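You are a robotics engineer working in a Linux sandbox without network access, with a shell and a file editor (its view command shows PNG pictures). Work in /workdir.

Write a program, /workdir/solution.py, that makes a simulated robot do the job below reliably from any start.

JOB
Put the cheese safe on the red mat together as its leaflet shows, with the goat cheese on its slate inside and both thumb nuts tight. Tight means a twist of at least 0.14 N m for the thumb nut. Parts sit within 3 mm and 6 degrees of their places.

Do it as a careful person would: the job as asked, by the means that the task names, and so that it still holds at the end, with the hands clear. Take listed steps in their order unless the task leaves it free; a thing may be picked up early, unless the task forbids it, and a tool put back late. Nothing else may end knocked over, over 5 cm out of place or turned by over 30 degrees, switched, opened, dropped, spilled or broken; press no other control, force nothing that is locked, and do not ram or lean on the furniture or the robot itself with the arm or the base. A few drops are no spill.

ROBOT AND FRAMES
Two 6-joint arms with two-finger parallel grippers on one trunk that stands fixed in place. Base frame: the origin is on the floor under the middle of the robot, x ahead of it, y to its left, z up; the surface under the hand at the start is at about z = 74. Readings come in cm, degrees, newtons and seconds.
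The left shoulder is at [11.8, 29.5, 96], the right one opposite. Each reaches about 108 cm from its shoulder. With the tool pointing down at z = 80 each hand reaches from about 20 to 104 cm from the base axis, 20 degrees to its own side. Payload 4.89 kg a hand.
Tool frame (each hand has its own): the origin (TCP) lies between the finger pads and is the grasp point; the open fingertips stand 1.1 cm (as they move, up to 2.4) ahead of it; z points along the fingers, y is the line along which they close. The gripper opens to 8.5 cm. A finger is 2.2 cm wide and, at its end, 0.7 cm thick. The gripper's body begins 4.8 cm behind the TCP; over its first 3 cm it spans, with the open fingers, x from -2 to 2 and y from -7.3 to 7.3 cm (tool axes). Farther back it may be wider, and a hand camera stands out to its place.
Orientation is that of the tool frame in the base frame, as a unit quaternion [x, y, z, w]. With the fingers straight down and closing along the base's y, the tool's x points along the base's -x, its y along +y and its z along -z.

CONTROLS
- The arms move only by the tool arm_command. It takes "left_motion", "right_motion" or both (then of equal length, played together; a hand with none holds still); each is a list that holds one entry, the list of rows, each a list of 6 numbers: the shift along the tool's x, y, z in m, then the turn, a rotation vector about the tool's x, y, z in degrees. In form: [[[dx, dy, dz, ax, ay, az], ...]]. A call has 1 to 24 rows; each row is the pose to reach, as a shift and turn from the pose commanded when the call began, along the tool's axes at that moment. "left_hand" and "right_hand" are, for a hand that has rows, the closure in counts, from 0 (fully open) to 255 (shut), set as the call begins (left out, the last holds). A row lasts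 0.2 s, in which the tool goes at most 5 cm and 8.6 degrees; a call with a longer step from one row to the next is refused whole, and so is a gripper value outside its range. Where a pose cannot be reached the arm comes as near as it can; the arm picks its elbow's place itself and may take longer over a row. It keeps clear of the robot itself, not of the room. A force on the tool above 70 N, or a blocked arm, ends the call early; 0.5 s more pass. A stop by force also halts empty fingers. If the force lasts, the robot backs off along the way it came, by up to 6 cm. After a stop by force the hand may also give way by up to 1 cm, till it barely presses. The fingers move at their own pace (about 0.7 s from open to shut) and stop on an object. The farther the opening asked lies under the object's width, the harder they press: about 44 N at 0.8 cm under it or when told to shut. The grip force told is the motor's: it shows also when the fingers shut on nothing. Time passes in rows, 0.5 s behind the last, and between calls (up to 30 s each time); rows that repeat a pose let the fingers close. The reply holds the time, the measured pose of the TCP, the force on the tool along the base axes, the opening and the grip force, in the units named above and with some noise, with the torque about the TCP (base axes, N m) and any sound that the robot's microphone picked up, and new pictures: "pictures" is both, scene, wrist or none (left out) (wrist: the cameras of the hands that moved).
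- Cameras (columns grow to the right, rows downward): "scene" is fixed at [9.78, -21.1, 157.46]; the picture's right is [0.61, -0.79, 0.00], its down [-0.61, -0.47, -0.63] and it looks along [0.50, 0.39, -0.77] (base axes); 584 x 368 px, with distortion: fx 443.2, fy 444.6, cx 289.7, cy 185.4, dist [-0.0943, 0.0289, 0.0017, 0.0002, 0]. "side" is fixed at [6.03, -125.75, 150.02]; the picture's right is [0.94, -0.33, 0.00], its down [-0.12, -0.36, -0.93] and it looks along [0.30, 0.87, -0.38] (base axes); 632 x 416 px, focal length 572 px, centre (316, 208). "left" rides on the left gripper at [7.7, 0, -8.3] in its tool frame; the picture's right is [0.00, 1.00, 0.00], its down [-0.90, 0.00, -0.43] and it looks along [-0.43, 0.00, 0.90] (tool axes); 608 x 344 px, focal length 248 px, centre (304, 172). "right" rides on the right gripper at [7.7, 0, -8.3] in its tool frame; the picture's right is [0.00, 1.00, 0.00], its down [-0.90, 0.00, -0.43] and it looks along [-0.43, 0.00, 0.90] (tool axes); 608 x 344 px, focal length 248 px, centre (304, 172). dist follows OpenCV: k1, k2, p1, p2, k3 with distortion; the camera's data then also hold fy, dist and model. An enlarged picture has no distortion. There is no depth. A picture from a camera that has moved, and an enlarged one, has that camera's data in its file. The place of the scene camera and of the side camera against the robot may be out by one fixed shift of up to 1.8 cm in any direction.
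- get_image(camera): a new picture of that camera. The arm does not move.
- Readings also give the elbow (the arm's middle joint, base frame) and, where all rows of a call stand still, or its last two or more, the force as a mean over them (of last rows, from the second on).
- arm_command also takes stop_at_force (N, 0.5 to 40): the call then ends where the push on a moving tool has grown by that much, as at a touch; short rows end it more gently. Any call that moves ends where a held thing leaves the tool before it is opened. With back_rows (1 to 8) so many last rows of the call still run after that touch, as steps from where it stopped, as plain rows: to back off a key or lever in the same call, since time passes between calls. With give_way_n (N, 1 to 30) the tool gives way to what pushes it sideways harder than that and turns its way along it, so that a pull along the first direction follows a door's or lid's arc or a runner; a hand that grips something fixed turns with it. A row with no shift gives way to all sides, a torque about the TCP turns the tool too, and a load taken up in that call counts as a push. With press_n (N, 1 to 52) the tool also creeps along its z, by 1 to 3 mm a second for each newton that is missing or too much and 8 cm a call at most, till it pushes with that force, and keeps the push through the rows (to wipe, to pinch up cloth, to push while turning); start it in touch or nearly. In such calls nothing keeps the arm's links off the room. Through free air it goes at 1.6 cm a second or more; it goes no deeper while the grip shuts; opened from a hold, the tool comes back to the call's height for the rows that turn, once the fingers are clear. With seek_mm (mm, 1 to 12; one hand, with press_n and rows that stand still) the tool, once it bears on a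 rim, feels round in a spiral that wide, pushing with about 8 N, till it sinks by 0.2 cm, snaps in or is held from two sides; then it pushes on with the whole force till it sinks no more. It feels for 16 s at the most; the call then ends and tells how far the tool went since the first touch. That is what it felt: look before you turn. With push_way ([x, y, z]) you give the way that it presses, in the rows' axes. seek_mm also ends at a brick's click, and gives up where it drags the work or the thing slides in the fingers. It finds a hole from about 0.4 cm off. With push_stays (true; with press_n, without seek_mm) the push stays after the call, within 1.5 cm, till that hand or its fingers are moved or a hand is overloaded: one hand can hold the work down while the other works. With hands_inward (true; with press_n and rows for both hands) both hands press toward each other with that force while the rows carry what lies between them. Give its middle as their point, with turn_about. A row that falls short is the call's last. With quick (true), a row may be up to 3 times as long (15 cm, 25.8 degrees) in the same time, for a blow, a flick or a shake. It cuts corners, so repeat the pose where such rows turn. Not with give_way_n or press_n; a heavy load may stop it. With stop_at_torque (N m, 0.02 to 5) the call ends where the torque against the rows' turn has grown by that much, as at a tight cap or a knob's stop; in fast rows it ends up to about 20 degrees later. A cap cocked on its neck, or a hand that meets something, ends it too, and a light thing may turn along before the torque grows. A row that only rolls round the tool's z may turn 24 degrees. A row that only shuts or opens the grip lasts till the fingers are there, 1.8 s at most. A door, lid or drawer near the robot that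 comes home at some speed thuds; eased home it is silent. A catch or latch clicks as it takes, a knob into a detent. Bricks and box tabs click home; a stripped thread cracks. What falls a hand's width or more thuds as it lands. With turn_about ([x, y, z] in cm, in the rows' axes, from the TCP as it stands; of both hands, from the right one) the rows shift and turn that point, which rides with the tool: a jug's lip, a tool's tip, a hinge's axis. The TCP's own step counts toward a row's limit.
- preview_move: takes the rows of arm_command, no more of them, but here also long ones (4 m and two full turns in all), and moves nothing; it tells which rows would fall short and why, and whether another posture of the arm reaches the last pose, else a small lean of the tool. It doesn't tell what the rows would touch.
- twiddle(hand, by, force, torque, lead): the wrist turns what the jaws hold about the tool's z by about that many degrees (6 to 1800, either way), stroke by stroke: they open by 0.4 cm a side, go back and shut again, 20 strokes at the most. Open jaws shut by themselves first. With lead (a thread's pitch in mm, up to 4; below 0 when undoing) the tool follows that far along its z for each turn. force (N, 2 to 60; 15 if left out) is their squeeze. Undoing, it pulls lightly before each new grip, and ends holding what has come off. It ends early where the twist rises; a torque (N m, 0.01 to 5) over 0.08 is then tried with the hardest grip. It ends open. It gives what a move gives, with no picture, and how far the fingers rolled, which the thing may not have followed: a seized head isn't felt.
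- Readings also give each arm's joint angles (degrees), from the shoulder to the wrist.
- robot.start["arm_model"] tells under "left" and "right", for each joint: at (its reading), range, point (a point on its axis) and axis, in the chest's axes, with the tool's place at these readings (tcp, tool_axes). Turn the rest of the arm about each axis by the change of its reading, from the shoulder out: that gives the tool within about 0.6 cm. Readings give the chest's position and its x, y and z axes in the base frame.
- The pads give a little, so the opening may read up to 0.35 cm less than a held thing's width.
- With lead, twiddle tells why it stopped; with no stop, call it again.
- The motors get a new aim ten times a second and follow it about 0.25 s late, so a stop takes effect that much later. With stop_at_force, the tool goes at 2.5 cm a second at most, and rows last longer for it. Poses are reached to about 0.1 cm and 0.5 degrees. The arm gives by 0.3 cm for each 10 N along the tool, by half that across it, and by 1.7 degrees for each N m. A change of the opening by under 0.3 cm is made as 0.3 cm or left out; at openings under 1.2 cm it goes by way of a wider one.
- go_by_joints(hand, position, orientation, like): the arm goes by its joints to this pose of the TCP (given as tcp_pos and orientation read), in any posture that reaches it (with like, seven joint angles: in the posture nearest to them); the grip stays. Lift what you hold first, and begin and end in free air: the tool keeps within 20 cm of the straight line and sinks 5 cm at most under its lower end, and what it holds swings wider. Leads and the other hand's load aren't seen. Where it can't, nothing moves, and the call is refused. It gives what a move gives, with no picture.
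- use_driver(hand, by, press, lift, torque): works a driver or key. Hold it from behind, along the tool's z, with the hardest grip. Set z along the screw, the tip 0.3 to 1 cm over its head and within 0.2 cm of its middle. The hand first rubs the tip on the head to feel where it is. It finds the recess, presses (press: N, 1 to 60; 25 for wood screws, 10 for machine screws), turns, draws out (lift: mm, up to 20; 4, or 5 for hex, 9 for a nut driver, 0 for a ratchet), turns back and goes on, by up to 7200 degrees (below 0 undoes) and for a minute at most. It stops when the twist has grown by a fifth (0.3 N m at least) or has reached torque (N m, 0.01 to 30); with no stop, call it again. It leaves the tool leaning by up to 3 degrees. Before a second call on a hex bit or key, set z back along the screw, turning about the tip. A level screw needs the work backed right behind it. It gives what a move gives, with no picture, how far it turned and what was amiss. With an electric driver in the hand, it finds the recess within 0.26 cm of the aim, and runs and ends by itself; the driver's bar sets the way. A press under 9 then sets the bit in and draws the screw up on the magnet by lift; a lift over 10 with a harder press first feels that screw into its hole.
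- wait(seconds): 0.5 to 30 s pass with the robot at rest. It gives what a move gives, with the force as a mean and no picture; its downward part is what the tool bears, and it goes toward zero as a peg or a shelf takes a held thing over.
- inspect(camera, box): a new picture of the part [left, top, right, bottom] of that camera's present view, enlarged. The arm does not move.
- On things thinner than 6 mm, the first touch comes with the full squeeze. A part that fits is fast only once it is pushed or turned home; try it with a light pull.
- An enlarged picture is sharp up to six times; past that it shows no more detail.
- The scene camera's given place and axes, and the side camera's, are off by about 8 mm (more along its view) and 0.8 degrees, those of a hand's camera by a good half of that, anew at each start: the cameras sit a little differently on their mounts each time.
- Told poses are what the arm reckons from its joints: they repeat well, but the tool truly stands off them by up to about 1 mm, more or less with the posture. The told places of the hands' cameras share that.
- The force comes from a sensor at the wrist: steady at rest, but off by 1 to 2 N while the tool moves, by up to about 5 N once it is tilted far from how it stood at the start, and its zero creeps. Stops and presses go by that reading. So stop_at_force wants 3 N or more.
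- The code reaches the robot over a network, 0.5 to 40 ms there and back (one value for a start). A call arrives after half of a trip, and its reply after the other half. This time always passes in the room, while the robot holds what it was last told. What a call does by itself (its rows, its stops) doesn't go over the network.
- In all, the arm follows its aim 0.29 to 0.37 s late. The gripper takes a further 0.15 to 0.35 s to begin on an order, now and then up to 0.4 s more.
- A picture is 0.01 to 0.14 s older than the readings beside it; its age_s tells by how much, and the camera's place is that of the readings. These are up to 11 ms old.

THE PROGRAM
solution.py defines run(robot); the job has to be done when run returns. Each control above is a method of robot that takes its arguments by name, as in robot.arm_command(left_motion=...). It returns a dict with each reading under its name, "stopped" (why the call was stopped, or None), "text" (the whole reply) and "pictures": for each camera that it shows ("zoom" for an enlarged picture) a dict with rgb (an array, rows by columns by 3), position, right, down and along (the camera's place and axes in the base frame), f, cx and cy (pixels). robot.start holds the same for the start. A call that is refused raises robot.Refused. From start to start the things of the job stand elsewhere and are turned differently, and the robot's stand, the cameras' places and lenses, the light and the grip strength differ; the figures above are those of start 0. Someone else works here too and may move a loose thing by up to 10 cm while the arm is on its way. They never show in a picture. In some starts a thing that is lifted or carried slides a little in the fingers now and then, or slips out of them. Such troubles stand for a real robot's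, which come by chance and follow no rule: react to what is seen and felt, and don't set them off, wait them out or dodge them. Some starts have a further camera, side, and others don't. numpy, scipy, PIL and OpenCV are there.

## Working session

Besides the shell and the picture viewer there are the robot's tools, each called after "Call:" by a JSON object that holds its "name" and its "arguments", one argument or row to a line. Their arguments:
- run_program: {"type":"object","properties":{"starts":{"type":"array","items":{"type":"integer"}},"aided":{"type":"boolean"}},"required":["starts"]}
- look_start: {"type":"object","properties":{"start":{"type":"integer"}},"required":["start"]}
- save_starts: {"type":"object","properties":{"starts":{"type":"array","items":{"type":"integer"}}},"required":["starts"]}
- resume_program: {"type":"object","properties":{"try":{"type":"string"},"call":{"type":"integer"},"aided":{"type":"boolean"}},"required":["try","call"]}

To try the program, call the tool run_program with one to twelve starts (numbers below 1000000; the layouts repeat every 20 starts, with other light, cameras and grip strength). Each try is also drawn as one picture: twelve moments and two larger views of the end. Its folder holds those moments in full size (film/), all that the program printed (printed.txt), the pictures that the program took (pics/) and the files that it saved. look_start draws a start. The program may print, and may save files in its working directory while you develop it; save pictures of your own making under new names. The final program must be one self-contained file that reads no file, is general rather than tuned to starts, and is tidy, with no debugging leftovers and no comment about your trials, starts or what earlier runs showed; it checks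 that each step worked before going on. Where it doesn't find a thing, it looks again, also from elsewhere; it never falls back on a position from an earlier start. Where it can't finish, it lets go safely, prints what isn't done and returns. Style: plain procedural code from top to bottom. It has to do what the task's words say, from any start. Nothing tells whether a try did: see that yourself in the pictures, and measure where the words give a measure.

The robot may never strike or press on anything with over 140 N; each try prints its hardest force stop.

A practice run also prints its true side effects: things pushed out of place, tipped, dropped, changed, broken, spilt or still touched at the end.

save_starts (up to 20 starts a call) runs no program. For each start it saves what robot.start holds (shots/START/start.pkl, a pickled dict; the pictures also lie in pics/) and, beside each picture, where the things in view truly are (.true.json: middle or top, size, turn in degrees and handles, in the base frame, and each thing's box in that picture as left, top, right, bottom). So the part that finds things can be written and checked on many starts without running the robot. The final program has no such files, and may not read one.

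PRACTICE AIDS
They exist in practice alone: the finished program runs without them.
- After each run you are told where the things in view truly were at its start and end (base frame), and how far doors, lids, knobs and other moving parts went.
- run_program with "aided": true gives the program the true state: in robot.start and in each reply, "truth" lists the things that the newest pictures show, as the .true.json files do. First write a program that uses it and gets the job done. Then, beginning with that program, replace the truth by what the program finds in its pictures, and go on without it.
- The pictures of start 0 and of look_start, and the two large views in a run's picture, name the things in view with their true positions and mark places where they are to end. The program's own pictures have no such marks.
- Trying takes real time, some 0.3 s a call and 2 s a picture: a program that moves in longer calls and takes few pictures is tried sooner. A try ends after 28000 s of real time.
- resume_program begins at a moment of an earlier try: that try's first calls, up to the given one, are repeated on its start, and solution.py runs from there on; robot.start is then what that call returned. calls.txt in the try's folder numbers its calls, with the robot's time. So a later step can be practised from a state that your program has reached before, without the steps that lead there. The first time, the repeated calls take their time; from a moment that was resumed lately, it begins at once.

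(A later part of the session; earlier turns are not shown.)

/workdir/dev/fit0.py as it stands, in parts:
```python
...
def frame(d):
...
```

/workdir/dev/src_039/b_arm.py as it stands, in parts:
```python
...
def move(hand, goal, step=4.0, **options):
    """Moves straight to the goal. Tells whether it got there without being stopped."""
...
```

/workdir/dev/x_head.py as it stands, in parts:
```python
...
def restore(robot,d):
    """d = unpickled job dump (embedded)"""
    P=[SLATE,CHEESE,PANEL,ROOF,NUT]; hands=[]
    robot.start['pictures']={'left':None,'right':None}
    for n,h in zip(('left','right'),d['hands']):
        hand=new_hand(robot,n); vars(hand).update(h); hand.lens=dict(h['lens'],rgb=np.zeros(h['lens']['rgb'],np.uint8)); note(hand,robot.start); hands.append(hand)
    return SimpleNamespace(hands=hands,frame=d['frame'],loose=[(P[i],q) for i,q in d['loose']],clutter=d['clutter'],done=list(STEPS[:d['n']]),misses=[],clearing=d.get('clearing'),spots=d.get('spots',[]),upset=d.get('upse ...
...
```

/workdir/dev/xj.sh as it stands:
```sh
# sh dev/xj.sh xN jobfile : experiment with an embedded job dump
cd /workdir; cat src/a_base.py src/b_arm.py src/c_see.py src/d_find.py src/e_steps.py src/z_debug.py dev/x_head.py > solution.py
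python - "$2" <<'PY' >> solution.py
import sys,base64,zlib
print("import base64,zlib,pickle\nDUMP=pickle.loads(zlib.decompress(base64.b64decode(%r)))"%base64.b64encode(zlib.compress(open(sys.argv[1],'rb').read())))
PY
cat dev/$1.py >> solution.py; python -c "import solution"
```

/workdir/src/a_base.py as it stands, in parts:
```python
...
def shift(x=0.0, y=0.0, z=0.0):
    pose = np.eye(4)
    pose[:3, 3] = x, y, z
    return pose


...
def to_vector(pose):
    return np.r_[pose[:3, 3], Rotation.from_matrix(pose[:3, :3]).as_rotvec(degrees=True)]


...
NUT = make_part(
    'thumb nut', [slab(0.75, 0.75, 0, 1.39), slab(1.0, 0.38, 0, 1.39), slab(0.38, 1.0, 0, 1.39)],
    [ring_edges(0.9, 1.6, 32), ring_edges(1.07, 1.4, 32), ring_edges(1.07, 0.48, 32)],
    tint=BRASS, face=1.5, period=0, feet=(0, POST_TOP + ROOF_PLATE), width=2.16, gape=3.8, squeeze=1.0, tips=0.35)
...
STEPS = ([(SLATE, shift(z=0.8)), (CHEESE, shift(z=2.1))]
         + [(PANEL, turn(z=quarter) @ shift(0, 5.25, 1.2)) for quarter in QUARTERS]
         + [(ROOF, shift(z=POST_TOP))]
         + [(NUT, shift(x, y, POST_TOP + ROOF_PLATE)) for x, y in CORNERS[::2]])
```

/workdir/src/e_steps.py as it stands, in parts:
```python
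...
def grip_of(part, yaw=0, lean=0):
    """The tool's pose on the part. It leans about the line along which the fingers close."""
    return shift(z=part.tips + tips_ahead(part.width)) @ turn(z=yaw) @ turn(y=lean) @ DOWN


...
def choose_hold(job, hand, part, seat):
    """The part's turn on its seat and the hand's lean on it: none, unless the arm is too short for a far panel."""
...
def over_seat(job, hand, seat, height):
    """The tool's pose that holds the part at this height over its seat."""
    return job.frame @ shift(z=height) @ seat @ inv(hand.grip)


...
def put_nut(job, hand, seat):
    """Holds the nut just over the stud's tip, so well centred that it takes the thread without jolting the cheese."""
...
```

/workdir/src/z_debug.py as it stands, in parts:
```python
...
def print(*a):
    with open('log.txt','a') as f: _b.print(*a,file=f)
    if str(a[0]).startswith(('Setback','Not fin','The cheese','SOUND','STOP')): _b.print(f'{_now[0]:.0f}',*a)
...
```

View /workdir/runs/051_start103/shots.jpg

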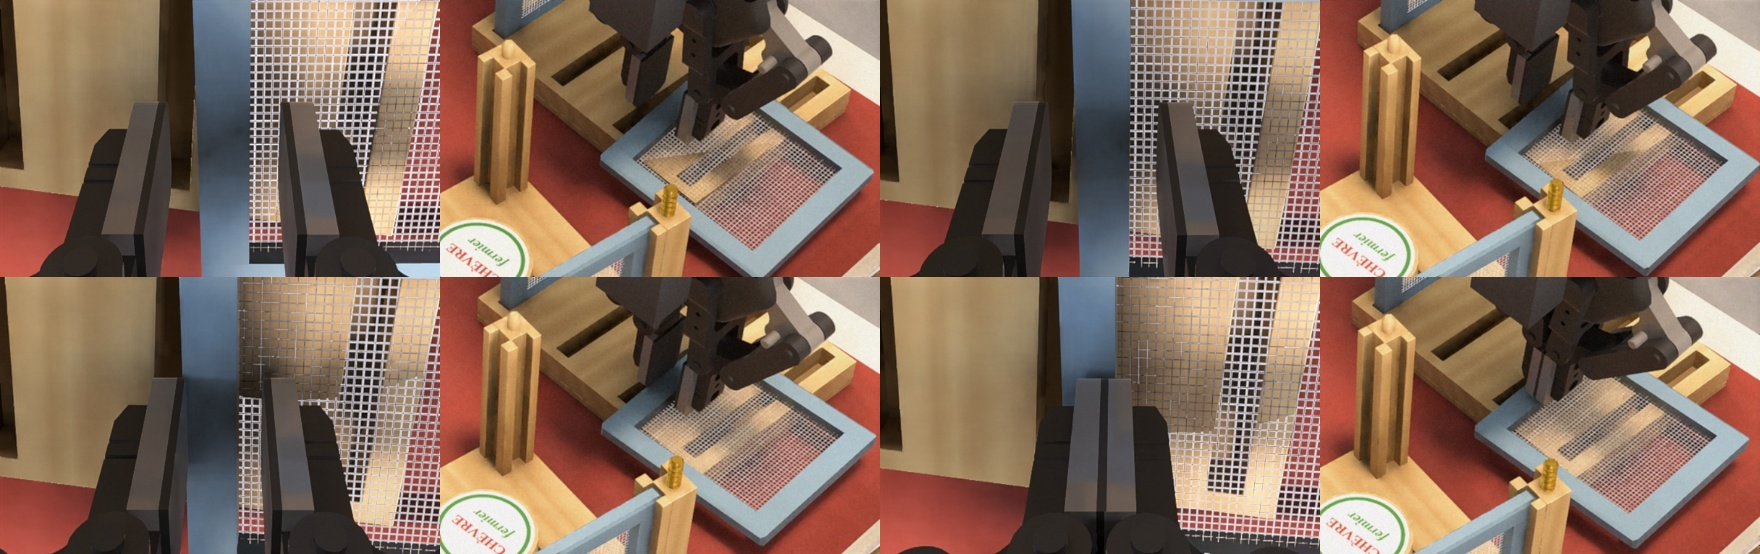

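```bash
cd /workdir; for s in 102 104 105; do echo == $s; sed -n '/^sits roof/,$p' runs/050_start$s/log.txt | grep -v "^lowered\|^in hand\|frame\|roof [01]\|^spots" | cut -c1-190 | head -48; done
```

```text
== 102
sits roof [ 0.01 -0.    0.    0.03  0.12  0.01] 0.9
grip thumb nut left [42.75 14.75 74.    0.  ] roll 0 clear 3.0 lean 0
  [057 t=1003 thumb nut 0.99/0.99 n=82 [42.62 14.77 74.07 -0.41  0.03 -0.  ]]
  [058 t=1008 thumb nut 0.98/0.98 n=81 [42.59 14.82 74.07 -0.48 -0.05 -0.  ]]
  [059 t=1026 thumb nut 0.94/0.94 n=136 [66.65  0.69 88.64  0.12 -0.42  1.73]]
  [061 t=1028 thumb nut 0.90/0.90 n=68 [66.79  0.73 87.5  -0.28 -0.05  2.23]]
  [062 t=1028 stud tip 0.97/0.97 n=32 [66.76  0.8  85.44  0.01 -0.    2.2 ]]
tip [-0.04  0.02 -0.  ] 0.96875
  [063 t=1032 thumb nut 0.90/0.90 n=68 [66.73  0.8  85.74  0.06  0.08  2.29]]
over stud [-0.03  0.    1.05  0.05  0.08  0.09]
  [065 t=1050 thumb nut 0.92/0.42 n=83 [ 67.04   0.84  84.98   0.29  -0.28 -87.67]]
  [066 t=1050 thumb nut 0.96/0.94 n=90 [ 66.77   0.8   85.29  -0.    -0.07 -87.67]]
  [067 t=1050 thumb nut 0.96/0.96 n=90 [ 66.76   0.8   85.3   -0.    -0.09 -87.67]]
sits thumb nut [-0.01 -0.09  0.6   0.04 -0.04  0.  ] 0.96
grip thumb nut left [ 66.86   0.79  85.05 -87.67] roll -4 clear 0.7 lean 0
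  [068 t=1057 thumb nut 0.96/0.95 n=83 [ 66.72   0.81  85.38   0.19  -0.07 -87.67]]
  [069 t=1060 thumb nut 0.97/0.97 n=80 [ 66.66   0.86  85.54  -0.08  -0.39 -87.67]]
twiddle {'by': 1800, 'force': 15, 'torque': 0.06, 'lead': 1.0} None 1050.0 7 [  66.71    0.86   88.13    0.71   -0.89 -177.25]
twiddle {'by': 1800, 'force': 15, 'torque': 0.06, 'lead': 1.0} None 900.0 6 [  66.6     0.79   87.9    -0.53   -1.24 -177.02]
twiddle {'by': 1800, 'force': 15, 'torque': 0.06, 'lead': 1.0} the twist at the wrist rose to the torque asked for 202.0 4 [ 66.63   0.83  87.82  -0.82  -0.   -36.36]
twiddle {'by': 200, 'torque': 0.2} None 200.0 3 [ 66.67   0.71  87.78  -1.07  -0.   -55.79]
twiddle {'by': 200, 'torque': 0.2} the twist at the wrist rose to the torque asked for 41.0 2 [ 66.61   0.74  87.77  -0.71  -0.12 -48.67]
  [072 t=1285 thumb nut 0.00/0.95 n=21 [ 66.66   0.7   84.64   0.01  -0.03 -88.94]]
sits thumb nut [ 0.05 -0.03 -0.03  0.03 -0.01  0.  ] 0.0
  [074 t=1296 thumb nut 0.96/0.95 n=163 [ 66.62   0.72  84.7    0.21  -0.24 -88.94]]
sits thumb nut [ 0.02 -0.11  0.02  0.29 -0.01 -0.  ] 0.96
grip thumb nut left [47.5  3.  74.   0. ] roll -10 clear 0.93 lean 0
  [075 t=1307 thumb nut 0.95/0.95 n=82 [47.44  3.1  74.06 -0.17 -0.   -0.  ]]
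  [076 t=1312 thumb nut 0.03/0.00 n=65 [48.54  3.84 74.06 -0.    0.   -0.  ]]
Setback: the thumb nut is not where it seemed to be
SURVEY 4 [ 61.11   6.07 -88.93] [('thumb nut', [40.2, 8.8, 74.0, 0.0])] clearing [41.25 -9.  ]
  [079 t=1362 thumb nut 0.23/0.16 n=166 [ 55.49  11.63  84.95   0.11   0.06 -88.95]]
  [080 t=1362 thumb nut 0.27/0.20 n=166 [ 55.47  11.62  84.98   0.06   0.05 -88.95]]
  [081 t=1362 thumb nut 0.21/0.17 n=166 [ 55.4   11.44  85.25   0.14   0.02 -88.95]]
sits thumb nut [-0.2  -0.13  0.3   0.01  0.08 -0.  ] 0.27
  [083 t=1373 thumb nut 0.27/0.23 n=164 [ 55.54  11.76  84.65  -0.08  -0.05 -88.97]]
  [084 t=1373 thumb nut 0.30/0.28 n=164 [ 55.54  11.53  84.9   -0.12  -0.05 -88.97]]
  [085 t=1373 thumb nut 0.29/0.22 n=164 [ 55.48  11.49  85.08   0.04   0.05 -88.97]]
sits thumb nut [-0.09 -0.08  0.24 -0.04 -0.1  -0.  ] 0.3
grip thumb nut left [40.25  8.75 74.    0.  ] roll -2 clear 3.0 lean 0
  [086 t=1384 thumb nut 0.95/0.95 n=82 [40.11  8.81 74.05 -0.12 -0.15  0.  ]]
  [087 t=1389 thumb nut 0.95/0.95 n=80 [40.1   8.81 74.06  0.07 -0.27  0.  ]]
  [088 t=1407 thumb nut 0.92/0.92 n=142 [55.58 11.48 88.77 -0.15 -1.15  0.92]]
  [090 t=1409 thumb nut 0.92/0.92 n=71 [55.56 11.52 87.45  0.46 -0.28  0.92]]
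  [091 t=1409 stud tip 1.00/1.00 n=32 [55.62 11.34 85.44 -0.01  0.02  1.  ]]
tip [ 0.01 -0.08  0.  ] 1.0
  [092 t=1410 thumb nut 0.90/0.90 n=71 [55.66 11.28 85.61 -0.24  1.78  1.33]]
over stud [ 0.04 -0.06  0.92 -0.21  1.76  0.33]
== 104
sits roof [-0.   -0.    0.01 -0.11 -0.04 -0.01] 0.96
grip thumb nut right [41.75 -6.25 74.    0.  ] roll 0 clear 3.0 lean 0
  [068 t=1261 thumb nut 0.99/0.99 n=83 [41.68 -6.23 74.13  0.05 -0.44  0.  ]]
  [069 t=1266 thumb nut 1.00/1.00 n=80 [41.63 -6.28 74.2   0.28 -0.57  0.  ]]
  [070 t=1284 thumb nut 0.95/0.94 n=136 [ 64.44  -6.65  88.67  -0.17  -1.6  -11.46]]
  [072 t=1286 thumb nut 0.94/0.94 n=68 [ 64.35  -6.62  87.67  -0.25   0.23 -11.44]]
  [073 t=1286 stud tip 1.00/1.00 n=32 [ 64.33  -6.58  85.49   0.02  -0.   -11.53]]
tip [-0.05  0.04 -0.  ] 1.0
  [074 t=1292 thumb nut 0.94/0.94 n=68 [ 64.3   -6.57  85.71   0.12   0.12 -11.62]]
over stud [-0.03  0.01  0.97  0.09  0.13 -0.09]
  [076 t=1310 thumb nut 0.69/0.36 n=132 [  64.62   -6.6    85.09    0.59   -0.3  -101.36]]
  [077 t=1310 thumb nut 0.93/0.91 n=134 [  64.38   -6.58   85.32    0.35   -0.26 -101.36]]
  [078 t=1310 thumb nut 0.95/0.95 n=135 [  64.37   -6.58   85.33    0.31   -0.28 -101.36]]
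sits thumb nut [ 0.   -0.08  0.59  0.39  0.06  0.  ] 0.95
grip thumb nut right [  64.45   -6.59   85.05 -101.36] roll -1 clear 0.65 lean 0
  [079 t=1318 thumb nut 1.00/0.99 n=80 [  64.31   -6.58   85.49    0.27    0.05 -101.36]]
  [080 t=1321 thumb nut 0.99/0.99 n=80 [  64.26   -6.65   85.52    0.49   -0.1  -101.36]]
twiddle {'by': 1800, 'force': 15, 'torque': 0.06, 'lead': 1.0} None 1050.0 7 [  64.41   -6.59   88.     -0.72   -0.58 -131.33]
twiddle {'by': 1800, 'force': 15, 'torque': 0.06, 'lead': 1.0} None 900.0 6 [  64.42   -6.6    87.75   -1.44   -0.   -131.58]
twiddle {'by': 1800, 'force': 15, 'torque': 0.06, 'lead': 1.0} the twist at the wrist rose to the torque asked for 203.0 4 [64.4  -6.6  87.7  -0.23  0.81 19.  ]
twiddle {'by': 200, 'torque': 0.2} the twist at the wrist rose to the torque asked for 20.0 2 [64.4  -6.6  87.7  -0.34  0.69 -8.15]
  [083 t=1516 thumb nut 0.91/0.91 n=163 [  64.4    -6.62   84.75    0.28   -0.16 -101.35]]
sits thumb nut [-0.01 -0.14 -0.    0.29  0.09  0.  ] 0.91
grip thumb nut left [74.25  6.5  74.    0.  ] roll -12 clear 1.43 lean 0
  [084 t=1532 thumb nut 0.98/0.96 n=83 [74.19  6.6  74.09  0.02 -0.07 -0.  ]]
  [085 t=1538 thumb nut 0.98/0.98 n=81 [74.15  6.64 74.11 -0.01 -0.17  0.  ]]
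STOP 1546.7 stopped in row 4 (left hand): the held thing left the tool; the commanded pose is now the measured one [74.18, 6.62, 85.71]
Setback: the thumb nut slipped out of the fingers
SURVEY 5 [  60.22   -0.22 -101.34] [('thumb nut', [74.8, 2.8, 74.0, 0.0])] clearing [41.75 -6.  ]
  [088 t=1596 thumb nut 0.27/0.21 n=164 [  56.06    6.71   84.65    0.      0.1  -101.53]]
  [089 t=1596 thumb nut 0.21/0.20 n=164 [  55.92    6.27   85.25    0.15    0.13 -101.53]]
  [090 t=1596 thumb nut 0.20/0.18 n=164 [  55.95    6.37   85.43    0.09    0.1  -101.53]]
sits thumb nut [-0.39 -0.   -0.04 -0.06  0.03  0.  ] 0.27
  [092 t=1607 thumb nut 0.35/0.23 n=139 [  56.27    6.57   84.67    0.08    0.05 -101.49]]
  [093 t=1607 thumb nut 0.33/0.29 n=141 [  56.29    6.24   85.02    0.06    0.13 -101.49]]
  [094 t=1607 thumb nut 0.33/0.21 n=143 [  56.29    6.04   85.24    0.06    0.17 -101.49]]
sits thumb nut [-0.31  0.23 -0.02  0.02  0.08 -0.  ] 0.35
grip thumb nut left [74.75  2.75 74.    0.  ] roll -120 clear 1.25 lean 0
  [095 t=1622 thumb nut 0.71/0.37 n=83 [74.91  2.96 74.02  0.21  0.09  0.  ]]
  [096 t=1627 thumb nut 0.78/0.78 n=81 [74.98  2.96 74.03 -0.03  0.1   0.  ]]
  [097 t=1647 thumb nut 0.61/0.60 n=136 [ 55.72   6.43  88.62   1.18   9.96 -11.32]]
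  [099 t=1649 thumb nut 0.62/0.49 n=76 [ 57.39   5.88  86.44  -1.13  -8.85 -11.38]]
  [100 t=1649 stud tip 1.00/1.00 n=32 [ 55.95   6.27  85.43   0.     0.01 -11.58]]
tip [-0.04 -0.01 -0.  ] 1.0
  [101 t=1660 thumb nut 0.62/0.62 n=78 [ 56.05   6.25  85.64  -0.38  -0.44 -11.55]]
over stud [ 0.11  0.    0.96 -0.34 -0.48  0.04]
  [102 t=1663 thumb nut 0.62/0.59 n=156 [ 55.9    6.32  88.65   0.24  -0.08 -11.57]]
  [104 t=1664 thumb nut 0.62/0.62 n=78 [ 56.01   6.25  87.47   0.2   -0.38 -11.57]]
== 105
sits roof [ 0.   -0.    0.01  0.14  0.08  0.01] 0.93
grip thumb nut left [66.    1.25 74.    0.  ] roll -136 clear -0.47 lean 0
  [060 t=1028 thumb nut 0.96/0.96 n=82 [66.09  1.36 74.02  0.06  0.23 -0.  ]]
  [061 t=1033 thumb nut 0.95/0.95 n=81 [66.13  1.37 74.02  0.41 -0.51 -0.  ]]
SOUND 1041.8 thud
STOP 1041.8 stopped in row 9 (left hand): the held thing left the tool; the commanded pose is now the measured one [66.04, 1.28, 94.04]
Setback: the thumb nut slipped out of the fingers
SURVEY 5 [ 55.85   5.36 -95.84] [('thumb nut', [71.0, 8.8, 74.0, 0.0]), ('thumb nut', [67.0, 1.0, 74.0, 0.0])] clearing [37.25 -1.75]
  [064 t=1089 thumb nut 0.19/0.19 n=135 [ 60.92  -0.6   84.72   0.08   0.03 -95.73]]
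  [065 t=1089 thumb nut 0.18/0.18 n=137 [ 60.71  -0.63  84.97  -0.    -0.03 -95.73]]
  [066 t=1089 thumb nut 0.17/0.12 n=138 [ 60.53  -0.61  85.16   0.01  -0.02 -95.73]]
sits thumb nut [-0.02  0.35 -0.01  0.02  0.08 -0.  ] 0.19
  [068 t=1100 thumb nut 0.17/0.12 n=163 [ 60.68  -0.63  84.56  -0.02   0.08 -95.86]]
  [069 t=1100 thumb nut 0.24/0.21 n=163 [ 60.31  -0.99  85.    -0.04  -0.04 -95.86]]
  [070 t=1100 thumb nut 0.18/0.18 n=163 [ 60.53  -0.59  85.18  -0.03   0.02 -95.86]]
sits thumb nut [ 0.4  -0.17  0.26  0.01 -0.05 -0.  ] 0.24
grip thumb nut left [71.    8.75 74.    0.  ] roll -123 clear 1.86 lean 0
  [071 t=1117 thumb nut 0.92/0.92 n=83 [71.11  8.87 74.02 -0.11  0.12 -0.  ]]
  [072 t=1122 thumb nut 0.93/0.93 n=81 [71.15  8.86 74.02  0.24 -0.56 -0.  ]]
  [073 t=1144 thumb nut 0.99/0.98 n=142 [60.49 -0.61 88.84  0.1  -0.07 -6.13]]
  [075 t=1146 thumb nut 0.96/0.96 n=71 [60.66 -0.7  87.47  0.13  0.   -5.62]]
  [076 t=1146 stud tip 1.00/1.00 n=32 [60.63 -0.56 85.43  0.02 -0.   -5.97]]
tip [-0.06  0.09 -0.  ] 1.0
  [077 t=1162 thumb nut 0.99/0.99 n=68 [60.69 -0.54 85.75 -0.06 -7.16 -5.81]]
over stud [ 0.05  0.03  1.07  0.3  -7.15  0.15]
  [079 t=1181 thumb nut 0.95/0.40 n=111 [ 60.86  -0.56  85.25   0.45  -0.39 -95.16]]
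  [080 t=1181 thumb nut 0.96/0.96 n=111 [ 60.84  -0.55  85.27   0.42  -0.34 -95.16]]
  [081 t=1181 thumb nut 0.96/0.96 n=112 [ 60.83  -0.55  85.28   0.38  -0.28 -95.16]]
sits thumb nut [-0.02 -0.    0.59  0.49  0.06  0.  ] 0.96
grip thumb nut right [ 60.84  -0.57  85.05 -95.16] roll -1 clear 0.72 lean 0
  [082 t=1194 thumb nut 0.98/0.98 n=82 [ 60.6   -0.62  85.46   0.74   0.17 -95.16]]
  [083 t=1197 thumb nut 0.95/0.94 n=81 [ 60.55  -0.64  85.49   0.87  -0.12 -95.16]]
twiddle {'by': 1800, 'force': 15, 'torque': 0.06, 'lead': 1.0} None 1050.0 7 [  60.57   -0.72   88.1     0.42    0.56 -124.82]
twiddle {'by': 1800, 'force': 15, 'torque': 0.06, 'lead': 1.0} None 900.0 6 [  60.59   -0.65   87.96    1.41    0.28 -124.97]
twiddle {'by': 1800, 'force': 15, 'torque': 0.06, 'lead': 1.0} the twist at the wrist rose to the torque asked for 203.0 4 [60.55 -0.71 87.9   0.69 -0.46 17.72]
twiddle {'by': 200, 'torque': 0.2} the twist at the wrist rose to the torque asked for 8.0 2 [60.52 -0.7  87.88  0.57 -0.46  1.6 ]
  [086 t=1404 thumb nut 0.91/0.91 n=164 [ 60.63  -0.67  84.72   0.37  -0.38 -95.75]]
sits thumb nut [-0.04 -0.02 -0.01  0.47  0.02  0.  ] 0.91
grip thumb nut left [67.  1. 74.  0.] roll -17 clear -0.58 lean 0
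  [087 t=1420 thumb nut 0.99/0.99 n=81 [66.98  0.99 74.05  0.06 -0.03  0.  ]]
  [088 t=1425 thumb nut 0.42/0.42 n=40 [66.97  1.01 74.05  0.06  0.05 -0.  ]]
Setback: the thumb nut is not where it seemed to be
SURVEY 6 [ 55.95   5.28 -95.72] [('thumb nut', [67.0, 1.0, 74.0, 0.0])] clearing [37.25 -1.5 ]
  [091 t=1475 thumb nut 0.21/0.18 n=164 [ 51.12  11.66  84.58  -0.08  -0.05 -95.73]]
  [092 t=1475 thumb nut 0.20/0.18 n=164 [ 51.1   11.58  85.04  -0.04  -0.03 -95.73]]
  [093 t=1475 thumb nut 0.22/0.20 n=163 [ 51.05  11.09  85.36   0.05   0.11 -95.73]]
sits thumb nut [ 0.11  0.01  0.68 -0.03  0.08 -0.  ] 0.22
  [095 t=1486 thumb nut 0.35/0.34 n=164 [ 51.05  11.37  84.77  -0.23   0.06 -95.76]]
```

```bash
cd /workdir; sed -n '/\[095 t=1486/,$p' runs/050_start105/log.txt | grep  "^grip\|^Setb\|^over\|^twid\|^tip\|^SURV\|^STOP\|^SOUND\|^low" | cut -c1-170; echo;  sed -n '/\[104 t=1664/,$p' runs/050_start104/log.txt | grep  "^grip\|^Setb\|^over\|^twid\|^tip\|^SURV\|^STOP\|^SOUND\|^low" | cut -c1-170 | head -12; grep -h "sits cheese" runs/050_start105/log.txt; python - <<'EOF'
import cv2,numpy as np,glob
def g(s,n): 
    im=cv2.imread(glob.glob(f'/workdir/runs/050_start{s}/fit{n:03d}_*.jpg')[0])[:, -608:]
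    return cv2.resize(im,(456,258))
rows=[[g(104,n) for n in (95,96,99,101)],[g(105,n) for n in (60,61,88,77)]]
cv2.imwrite('/tmp/a.jpg',np.vstack([np.hstack(r) for r in rows]))
EOF
```

```text
grip thumb nut left [67.  1. 74.  0.] roll 53 clear -0.56 lean 0
Setback: the hand met something on its way down to the thumb nut
SURVEY 7 [ 55.94   5.28 -95.7 ] [('thumb nut', [54.2, -28.2, 74.0, 0.0])] clearing [37.25 -1.  ]
grip thumb nut right [ 54.25 -28.25  74.     0.  ] roll 9 clear 2.31 lean 0
Setback: the thumb nut is not where it seemed to be
SURVEY 8 [ 55.95   5.25 -95.72] [('thumb nut', [67.0, 1.0, 74.0, 0.0])] clearing [37.25 -0.5 ]
grip thumb nut left [67.  1. 74.  0.] roll -117 clear -0.96 lean 0
Setback: the hand met something on its way down to the thumb nut
SURVEY 9 [ 55.93   5.25 -95.71] [('thumb nut', [62.0, -60.5, 74.0, 0.0])] clearing [37.25 -1.75]
grip thumb nut right [ 62.  -60.5  74.    0. ] roll -79 clear 0.84 lean 0
Setback: the thumb nut is not where it seemed to be
SURVEY 10 [ 55.93   5.29 -95.76] [('thumb nut', [67.0, 1.0, 74.0, 0.0])] clearing [37.  0.]
grip thumb nut left [67.  1. 74.  0.] roll 153 clear -0.66 lean 0
tip [ 0.05 -0.07  0.  ] 1.0
over stud [-0.07  0.01  1.06 -0.05  0.75  0.31]
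grip thumb nut left [ 51.01  11.36  85.05 -96.29] roll 4 clear 0.72 lean 0
twiddle {'by': 1800, 'force': 15, 'torque': 0.06, 'lead': 1.0} None 1060.0 7 [  51.11   11.36   87.8    -0.88    0.88 -176.21]
twiddle {'by': 1800, 'force': 15, 'torque': 0.06, 'lead': 1.0} None 900.0 6 [  51.09   11.45   87.54    0.88    0.88 -175.75]
twiddle {'by': 1800, 'force': 15, 'torque': 0.06, 'lead': 1.0} the twist at the wrist rose to the torque asked for 202.0 4 [ 51.09  11.42  87.5    0.69   0.23 -18.42]
twiddle {'by': 200, 'torque': 0.2} the twist at the wrist rose to the torque asked for 9.0 2 [ 51.1   11.43  87.51   0.58   0.12 -34.3 ]

tip [-0.03 -0.02 -0.  ] 0.8125
over stud [-0.03 -0.03  1.05  0.15  0.1  -0.06]
Setback: the thumb nut does not sit in its place
SURVEY 6 [  60.24   -0.24 -101.38] [('thumb nut', [27.2, 34.5, 74.0, 0.0])] clearing [41.75 -6.  ]
grip thumb nut left [27.25 34.5  74.    0.  ] roll 3 clear 3.0 lean 0
Setback: the thumb nut is not where it seemed to be
SURVEY 7 [  60.24   -0.23 -101.31] [('thumb nut', [54.2, -33.2, 74.0, 0.0])] clearing [41.   -5.75]
grip thumb nut right [ 54.25 -33.25  74.     0.  ] roll -15 clear 2.05 lean 0
Setback: the thumb nut is not where it seemed to be
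SURVEY 8 [  60.22   -0.23 -101.33] [('thumb nut', [57.8, 19.5, 74.0, 0.0])] clearing [41.75 -6.  ]
grip thumb nut left [57.75 19.5  74.    0.  ] roll 0 clear 2.76 lean 0
Setback: the thumb nut is not where it seemed to be
sits cheese [ 0.01  0.01  0.01 -0.04  0.08 -0.  ] 0.82
```

View /tmp/a.jpg

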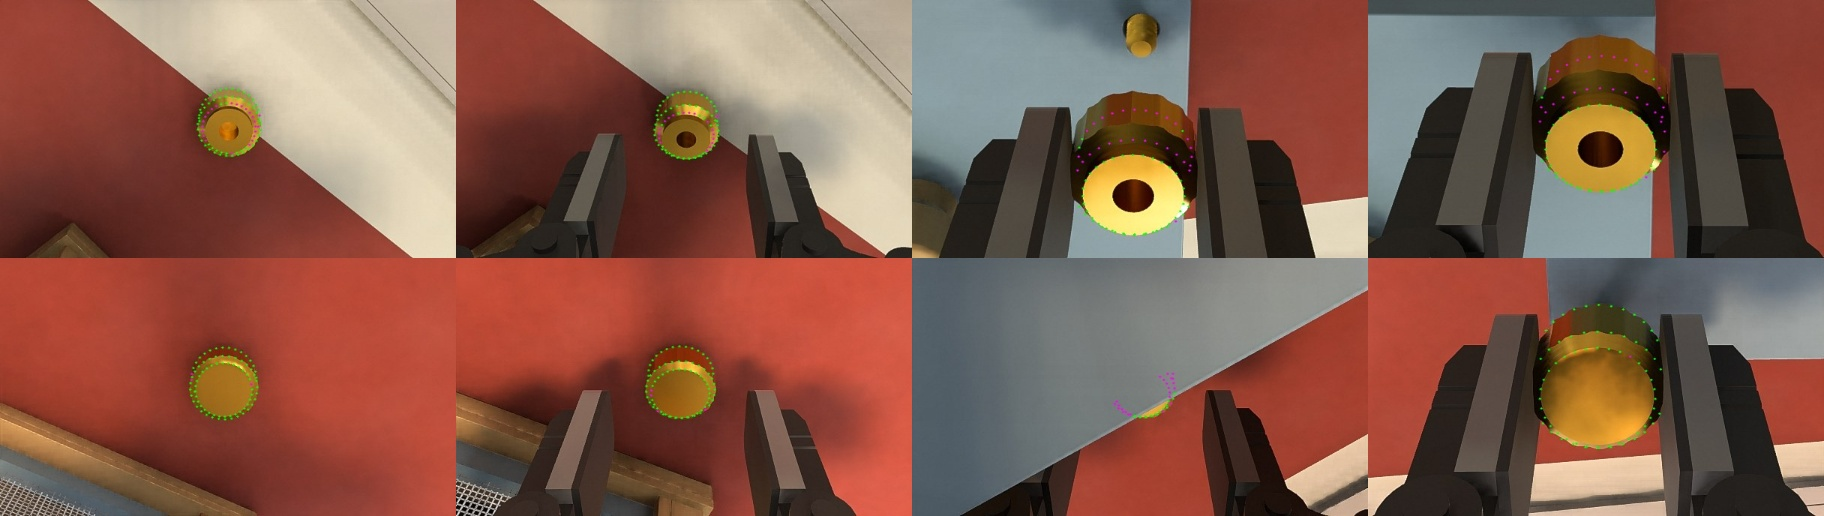

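```bash
cd /workdir; grep -h "^grip" runs/0{33,36,39,50}*/log.txt | sed 's/\[.*\]//' | awk '{c=$(NF-2); if (c<0.35) print $2,c}' | sort | tr '\n' ';'; echo; grep -h "^grip" runs/0{33,36,39,50}*/log.txt | wc -l; for t in 1160 1181 1404 1670; do awk -v t=$t '$2>=t{print; exit}' runs/050_start105/calls.txt; done; cat > solution.py <<'EOF'
def run(robot):
    pass
EOF
```

```text
panel 0.25;roof -1.52;thumb -0.14;thumb -0.47;thumb -0.56;thumb -0.58;thumb -0.66;thumb -0.96;thumb 0.02;thumb 0.15;thumb 0.28;thumb 0.28;
258
555 1160.8 s arm_command
570 1182.1 s arm_command
595 1404.1 s arm_command
741 1671.0 s arm_command
```

Call:
{"name": "resume_program", "arguments": {
  "try": "050_start105",
  "call": 595
}}

```text
start 105: the program ran to its end; ended at 1404 s after 0 calls; force stops 0; side effects: none; picture: runs/052_start105/film.png
truly, at the start (base frame, cm): cheese safe frame middle [55.8, 5.3, 79.7], turned -96.0 degrees; cheese slate middle [71.2, -27.3, 74.6], turned 86.0 degrees; goat cheese box middle [64.6, -9.7, 75.4], turned -130.0 degrees; gauze panel middle [49.4, 23.8, 78.7], turned -101.0 degrees; gauze panel middle [53.5, 23.0, 78.7], turned -101.0 degrees; gauze panel middle [57.7, 22.3, 78.7], turned -101.0 degrees; gauze panel middle [61.8, 21.5, 78.7], turned -101.0 degrees; cheese safe roof middle [39.9, -18.9, 75.6], turned 70.0 degrees; thumb nut middle [66.0, 1.2, 74.8], turned 59.0 degrees; thumb nut middle [71.1, 8.7, 74.8], turned -75.0 degrees; small valve middle [57.0, 40.0, 77.7], turned -40.0 degrees; transformer cover middle [68.0, 38.5, 76.3], turned -90.0 degrees; small valve middle [51.0, 40.0, 77.7], turned -125.0 degrees; control knob middle [57.5, 33.7, 74.9], turned -130.0 degrees; short valve holder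 middle [54.0, 40.0, 74.8], turned -90.0 degrees; control knob middle [51.0, 33.7, 74.9], turned -30.0 degrees
truly, at the end (base frame, cm): cheese safe frame middle [55.9, 5.2, 79.7], turned -96.0 degrees; cheese slate middle [55.9, 5.1, 75.4], turned 174.0 degrees; goat cheese box middle [56.2, 5.0, 77.5], turned -123.0 degrees; gauze panel middle [50.7, 5.7, 79.4], turned 84.0 degrees; gauze panel middle [55.3, -0.1, 79.4], turned 174.0 degrees; gauze panel middle [61.1, 4.6, 79.4], turned 84.0 degrees; gauze panel middle [56.4, 10.4, 79.4], turned -6.0 degrees; cheese safe roof middle [55.9, 5.2, 85.4], turned 84.0 degrees; thumb nut middle [67.0, 0.9, 74.8], turned 38.0 degrees; thumb nut middle [60.7, -0.8, 85.5], turned 37.0 degrees; panel holder middle [55.6, 22.6, 74.8], turned -101.0 degrees; control knob middle [51.0, 33.7, 74.9], turned -30.0 degrees; small valve middle [51.0, 40.0, 77.7], turned -125.0 degrees; control knob middle [57.5, 33.7, 74.9], turned -130.0 degrees; small valve middle [57.0, 40.0, 77.7], turned -40.0 degrees; valve amplifier middle [57.5, 55.0, 78.3], turned -90.0 degrees
```

```bash
cd /workdir; grep  "^grip roof" runs/0{33,36,39,50}*/log.txt | awk '$(NF-2)<0' ; grep  "^grip thumb" runs/0{33,36,39,50}*/log.txt | awk '$(NF-2)<0.3' | cut -c1-120
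```

```text
runs/036_start50/log.txt:grip roof right [ 48.75 -31.75  74.     7.91] roll 12 clear -1.52 lean 0
runs/033_start48/log.txt:grip thumb nut right [69.75 -9.25 84.65  0.  ] roll -6 clear 0.28 lean 0
runs/033_start48/log.txt:grip thumb nut right [ 83.5  -13.25  84.65   0.  ] roll -1 clear 0.28 lean 0
runs/036_start55/log.txt:grip thumb nut right [60.  -7.5 74.   0. ] roll 89 clear 0.15 lean 0
runs/039_start57/log.txt:grip thumb nut left [76.5  5.  74.   0. ] roll -122 clear 0.02 lean 0
runs/050_start103/log.txt:grip thumb nut right [59.5  -7.75 74.    0.  ] roll -1 clear -0.14 lean 0
runs/050_start105/log.txt:grip thumb nut left [66.    1.25 74.    0.  ] roll -136 clear -0.47 lean 0
runs/050_start105/log.txt:grip thumb nut left [67.  1. 74.  0.] roll -17 clear -0.58 lean 0
runs/050_start105/log.txt:grip thumb nut left [67.  1. 74.  0.] roll 53 clear -0.56 lean 0
runs/050_start105/log.txt:grip thumb nut left [67.  1. 74.  0.] roll -117 clear -0.96 lean 0
runs/050_start105/log.txt:grip thumb nut left [67.  1. 74.  0.] roll 153 clear -0.66 lean 0
```

Call:
{"name": "resume_program", "arguments": {
  "try": "050_start105",
  "call": 570
}}

```text
start 105: the program ran to its end; ended at 1182 s after 0 calls; force stops 0; side effects: none; picture: runs/053_start105/film.png
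truly, at the start (base frame, cm): cheese safe frame middle [55.8, 5.3, 79.7], turned -96.0 degrees; cheese slate middle [71.2, -27.3, 74.6], turned 86.0 degrees; goat cheese box middle [64.6, -9.7, 75.4], turned -130.0 degrees; gauze panel middle [49.4, 23.8, 78.7], turned -101.0 degrees; gauze panel middle [53.5, 23.0, 78.7], turned -101.0 degrees; gauze panel middle [57.7, 22.3, 78.7], turned -101.0 degrees; gauze panel middle [61.8, 21.5, 78.7], turned -101.0 degrees; cheese safe roof middle [39.9, -18.9, 75.6], turned 70.0 degrees; thumb nut middle [66.0, 1.2, 74.8], turned 59.0 degrees; thumb nut middle [71.1, 8.7, 74.8], turned -75.0 degrees; small valve middle [57.0, 40.0, 77.7], turned -40.0 degrees; transformer cover middle [68.0, 38.5, 76.3], turned -90.0 degrees; small valve middle [51.0, 40.0, 77.7], turned -125.0 degrees; control knob middle [57.5, 33.7, 74.9], turned -130.0 degrees; short valve holder middle [54.0, 40.0, 74.8], turned -90.0 degrees; control knob middle [51.0, 33.7, 74.9], turned -30.0 degrees
truly, at the end (base frame, cm): cheese safe frame middle [55.9, 5.2, 79.7], turned -95.0 degrees; cheese slate middle [55.8, 5.2, 75.4], turned 175.0 degrees; goat cheese box middle [56.2, 5.1, 77.5], turned -123.0 degrees; gauze panel middle [50.7, 5.7, 79.4], turned 84.0 degrees; gauze panel middle [55.4, 0.0, 79.4], turned 175.0 degrees; gauze panel middle [61.1, 4.7, 79.4], turned 85.0 degrees; gauze panel middle [56.4, 10.5, 79.4], turned -5.0 degrees; cheese safe roof middle [55.8, 5.2, 85.4], turned 85.0 degrees; thumb nut middle [67.0, 0.9, 74.8], turned 38.0 degrees; thumb nut middle [60.8, -0.7, 86.1], turned 49.0 degrees; panel holder middle [55.6, 22.6, 74.8], turned -101.0 degrees; control knob middle [51.0, 33.7, 74.9], turned -30.0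 degrees; control knob middle [57.5, 33.7, 74.9], turned -130.0 degrees; small valve middle [57.0, 40.0, 77.7], turned -40.0 degrees; small valve middle [51.0, 40.0, 77.7], turned -125.0 degrees; grinding ring middle [52.0, -55.0, 74.9], turned -90.0 degrees
```

```bash
cd /workdir; sed -n '548,596p' runs/050_start105/calls.txt | tr '\n' ';'; grep -h "over stud" runs/0{33,36,39,50}*/log.txt | tr -d '[]' | awk '{t=sqrt($6*$6+$7*$7); if (t>2) print}'; grep -h "over stud" runs/0{33,36,39,50}*/log.txt | wc -l
```

```text
548 1149.2 s arm_command;549 1150.9 s arm_command;550 1152.5 s arm_command;551 1154.2 s arm_command;552 1155.9 s arm_command;553 1157.5 s arm_command;554 1159.2 s arm_command;555 1160.8 s arm_command;556 1162.5 s arm_command;557 1162.5 s inspect;558 1164.8 s arm_command;559 1167.1 s arm_command;560 1169.0 s arm_command;561 1170.4 s arm_command;562 1171.9 s arm_command;563 1173.3 s arm_command;564 1175.4 s arm_command;565 1175.4 s inspect;566 1176.7 s arm_command;567 1178.5 s arm_command;568 1180.6 s arm_command;569 1180.6 s inspect;570 1182.1 s arm_command;571 1185.2 s arm_command;572 1187.6 s arm_command;573 1191.4 s arm_command;574 1193.5 s arm_command;575 1193.5 s inspect;576 1196.6 s arm_command;577 1196.7 s inspect;578 1198.4 s arm_command;579 1200.6 s arm_command;580 1271.0 s twiddle;581 1338.3 s twiddle;582 1373.6 s twiddle;583 1386.0 s twiddle;584 1388.2 s arm_command;585 1390.1 s arm_command;586 1391.5 s arm_command;587 1393.0 s arm_command;588 1395.2 s arm_command;589 1395.3 s get_image;590 1397.0 s arm_command;591 1399.1 s arm_command;592 1399.1 s inspect;593 1400.4 s arm_command;594 1402.2 s arm_command;595 1404.1 s arm_command;596 1404.1 s inspect;over stud  0.05  0.03  1.07  0.3  -7.15  0.15
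41
```

Call:
{"name": "resume_program", "arguments": {
  "try": "050_start105",
  "call": 557
}}

```text
start 105: the program ran to its end; ended at 1163 s after 0 calls; force stops 0; side effects: cs nut1 is still touched; picture: runs/054_start105/film.png
truly, at the start (base frame, cm): cheese safe frame middle [55.8, 5.3, 79.7], turned -96.0 degrees; cheese slate middle [71.2, -27.3, 74.6], turned 86.0 degrees; goat cheese box middle [64.6, -9.7, 75.4], turned -130.0 degrees; gauze panel middle [49.4, 23.8, 78.7], turned -101.0 degrees; gauze panel middle [53.5, 23.0, 78.7], turned -101.0 degrees; gauze panel middle [57.7, 22.3, 78.7], turned -101.0 degrees; gauze panel middle [61.8, 21.5, 78.7], turned -101.0 degrees; cheese safe roof middle [39.9, -18.9, 75.6], turned 70.0 degrees; thumb nut middle [66.0, 1.2, 74.8], turned 59.0 degrees; thumb nut middle [71.1, 8.7, 74.8], turned -75.0 degrees; small valve middle [57.0, 40.0, 77.7], turned -40.0 degrees; transformer cover middle [68.0, 38.5, 76.3], turned -90.0 degrees; small valve middle [51.0, 40.0, 77.7], turned -125.0 degrees; control knob middle [57.5, 33.7, 74.9], turned -130.0 degrees; short valve holder middle [54.0, 40.0, 74.8], turned -90.0 degrees; control knob middle [51.0, 33.7, 74.9], turned -30.0 degrees
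truly, at the end (base frame, cm): cheese safe frame middle [55.9, 5.2, 79.7], turned -95.0 degrees; cheese slate middle [55.9, 5.2, 75.4], turned 175.0 degrees; goat cheese box middle [56.3, 5.1, 77.5], turned -123.0 degrees; gauze panel middle [50.7, 5.8, 79.4], turned 84.0 degrees; gauze panel middle [55.4, 0.0, 79.4], turned 175.0 degrees; gauze panel middle [61.1, 4.7, 79.4], turned 84.0 degrees; gauze panel middle [56.4, 10.5, 79.4], turned -5.0 degrees; cheese safe roof middle [55.9, 5.2, 85.4], turned 85.0 degrees; thumb nut middle [67.0, 0.9, 74.8], turned 38.0 degrees; thumb nut middle [60.6, -0.6, 86.4], turned 50.0 degrees; leaflet middle [86.7, 3.9, 87.3], turned -89.0 degrees; panel holder middle [55.6, 22.6, 74.8], turned -101.0 degrees; grinder spring middle [54.0, -28.5, 75.0], turned -90.0 degrees; grinder body middle [64.0, -33.5, 78.3], turned -90.0 degrees; grinding ring middle [52.0, -55.0, 74.9], turned -90.0 degrees; grinder spindle middle [57.0, -45.0, 80.7], turned -90.0 degrees
```

```bash
cd /workdir; awk '$2>1130 && $2<1150' runs/050_start105/calls.txt | tr '\n' ';'; ls runs/050_start105/job_7*; cat > dev/x15.py <<'EOF'
_play=play
def play(hand,poses,**o):
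    r=_play(hand,poses,**o)
    T={}
    for t in hand.robot.get_image(camera=hand.name)['truth']: T.setdefault(t['name'],[]).append(t)
    f=T['cheese safe frame'][0]; c=T.get('goat cheese box',[None])[0]; n=min(T['thumb nut'],key=lambda t:norm(np.array(t['centre'])-hand.tool[:3,3]))
    _b.print(round(r['time']),'tool',hand.tool[:3,3],r['left_contact_force'],'frame',f['centre'][:2],f['yaw'],'ch',c and c['centre'][:2],'nut',n['centre'],n['tilt'])
    return r
def run(robot):
    job=restore(robot,DUMP); hand=job.hands[0]; hand.part=NUT; hand.grip=inv(grip_of(NUT))
    seat,_=choose_hold(job,hand,NUT,STEPS[7][1])
    put_nut(job,hand,seat)
EOF
sh dev/xj.sh x15 $(ls runs/050_start105/job_7* | sort -t_ -k4 -n | tail -1)
```

```text
537 1130.1 s arm_command;538 1132.0 s arm_command;539 1134.4 s arm_command;540 1135.9 s arm_command;541 1140.6 s arm_command;542 1144.3 s arm_command;543 1144.3 s get_image;544 1144.4 s inspect;545 1146.0 s arm_command;546 1146.0 s inspect;547 1147.6 s arm_command;548 1149.2 s arm_command;runs/050_start105/job_7_1010.0.pkl
runs/050_start105/job_7_1076.3.pkl
```

Call:
{"name": "resume_program", "arguments": {
  "try": "050_start105",
  "call": 540,
  "aided": true
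}}

```text
start 105: the program ran to its end; ended at 1156 s after 22 calls; force stops 0; side effects: cs nut1 is still touched; picture: runs/055_start105/film.png
truly, at the start (base frame, cm): cheese safe frame middle [55.8, 5.3, 79.7], turned -96.0 degrees; cheese slate middle [71.2, -27.3, 74.6], turned 86.0 degrees; goat cheese box middle [64.6, -9.7, 75.4], turned -130.0 degrees; gauze panel middle [49.4, 23.8, 78.7], turned -101.0 degrees; gauze panel middle [53.5, 23.0, 78.7], turned -101.0 degrees; gauze panel middle [57.7, 22.3, 78.7], turned -101.0 degrees; gauze panel middle [61.8, 21.5, 78.7], turned -101.0 degrees; cheese safe roof middle [39.9, -18.9, 75.6], turned 70.0 degrees; thumb nut middle [66.0, 1.2, 74.8], turned 59.0 degrees; thumb nut middle [71.1, 8.7, 74.8], turned -75.0 degrees; small valve middle [57.0, 40.0, 77.7], turned -40.0 degrees; transformer cover middle [68.0, 38.5, 76.3], turned -90.0 degrees; small valve middle [51.0, 40.0, 77.7], turned -125.0 degrees; control knob middle [57.5, 33.7, 74.9], turned -130.0 degrees; short valve holder middle [54.0, 40.0, 74.8], turned -90.0 degrees; control knob middle [51.0, 33.7, 74.9], turned -30.0 degrees
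truly, at the end (base frame, cm): cheese safe frame middle [55.8, 5.3, 79.7], turned -96.0 degrees; cheese slate middle [55.8, 5.3, 75.4], turned 175.0 degrees; goat cheese box middle [55.8, 5.3, 77.5], turned -126.0 degrees; gauze panel middle [50.5, 5.9, 79.4], turned 84.0 degrees; gauze panel middle [55.3, 0.1, 79.4], turned 174.0 degrees; gauze panel middle [61.0, 4.7, 79.4], turned 84.0 degrees; gauze panel middle [56.3, 10.5, 79.4], turned -6.0 degrees; cheese safe roof middle [55.8, 5.3, 85.4], turned 84.0 degrees; thumb nut middle [67.0, 0.9, 74.8], turned 38.0 degrees; thumb nut middle [60.7, -0.7, 86.4], turned 52.0 degrees; leaflet middle [86.7, 3.9, 87.3], turned -89.0 degrees; panel holder middle [55.6, 22.6, 74.8], turned -101.0 degrees; grinder spring middle [54.0, -28.5, 75.0], turned -90.0 degrees; grinder body middle [64.0, -33.5, 78.3], turned -90.0 degrees; grinding ring middle [52.0, -55.0, 74.9], turned -90.0 degrees; grinder spindle middle [57.0, -45.0, 80.7], turned -90.0 degrees
1140 tool [60.75 -0.61 97.5 ] [-0.5, 1.0, -0.7] frame [55.8, 5.3] -96.0 ch [55.8, 5.3] nut [60.8, -0.7, 95.5] 0
1144 tool [60.73 -0.6  91.45] [-0.4, 0.4, -0.8] frame [55.8, 5.3] -96.0 ch [55.8, 5.3] nut [60.7, -0.7, 89.5] 1
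1146 tool [60.69 -0.68 90.08] [-0.7, 0.8, -1.4] frame [55.8, 5.3] -96.0 ch [55.8, 5.3] nut [60.7, -0.8, 88.1] 0
1147 tool [60.65 -0.52 88.28] [-0.9, 0.1, -1.0] frame [55.8, 5.3] -96.0 ch [55.8, 5.3] nut [60.7, -0.6, 86.3] 0
1149 tool [60.76 -0.51 88.33] [-1.2, 0.3, -0.4] frame [55.8, 5.3] -96.0 ch [55.8, 5.3] nut [60.7, -0.7, 86.4] 1
1151 tool [60.65 -0.48 88.35] [-1.1, 0.5, -1.3] frame [55.8, 5.3] -96.0 ch [55.8, 5.3] nut [60.6, -0.6, 86.4] 0
1152 tool [60.7  -0.6  88.28] [-0.7, 0.3, -0.9] frame [55.8, 5.3] -96.0 ch [55.8, 5.3] nut [60.7, -0.7, 86.4] 0
1154 tool [60.72 -0.5  88.38] [-0.4, 0.5, -0.8] frame [55.8, 5.3] -96.0 ch [55.8, 5.3] nut [60.7, -0.6, 86.5] 0
1156 tool [60.67 -0.53 88.31] [-0.3, 0.7, -1.1] frame [55.8, 5.3] -96.0 ch [55.8, 5.3] nut [60.7, -0.7, 86.4] 1
```

```bash
cd /workdir; cat > dev/x15.py <<'EOF'
def st(hand,job,seat):
    T={}; r=hand.reply
    for t in hand.robot.get_image(camera=hand.name)['truth']: T.setdefault(t['name'],[]).append(t)
    f=T['cheese safe frame'][0]; c=T.get('goat cheese box',[None])[0]; n=min(T['thumb nut'],key=lambda t:norm(np.array(t['centre'])-hand.tool[:3,3]))
    _b.print(to_vector(inv(job.frame@seat)@hand.tool@hand.grip)[:3],r['left_contact_force'],'f',f['centre'][:2],f['yaw'],'ch',c and c['centre'][:2],'nut',n['centre'],n['tilt'])
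def line_up(job,hand,seat,height,within):
    for z in (1.4,1.25,1.15,1.05,1.0,0.95,0.9,0.85,0.8,0.75,0.7,0.6):
        move(hand,shift(0,0.15)@over_seat(job,hand,seat,z),1.0); st(hand,job,seat)
def run(robot):
    job=restore(robot,DUMP); hand=job.hands[0]; hand.part=NUT; hand.grip=inv(grip_of(NUT))
    seat,_=choose_hold(job,hand,NUT,STEPS[7][1])
    put_nut(job,hand,seat)
EOF
sh dev/xj.sh x15 runs/050_start105/job_7_1076.3.pkl
```

```text
(no output)
```

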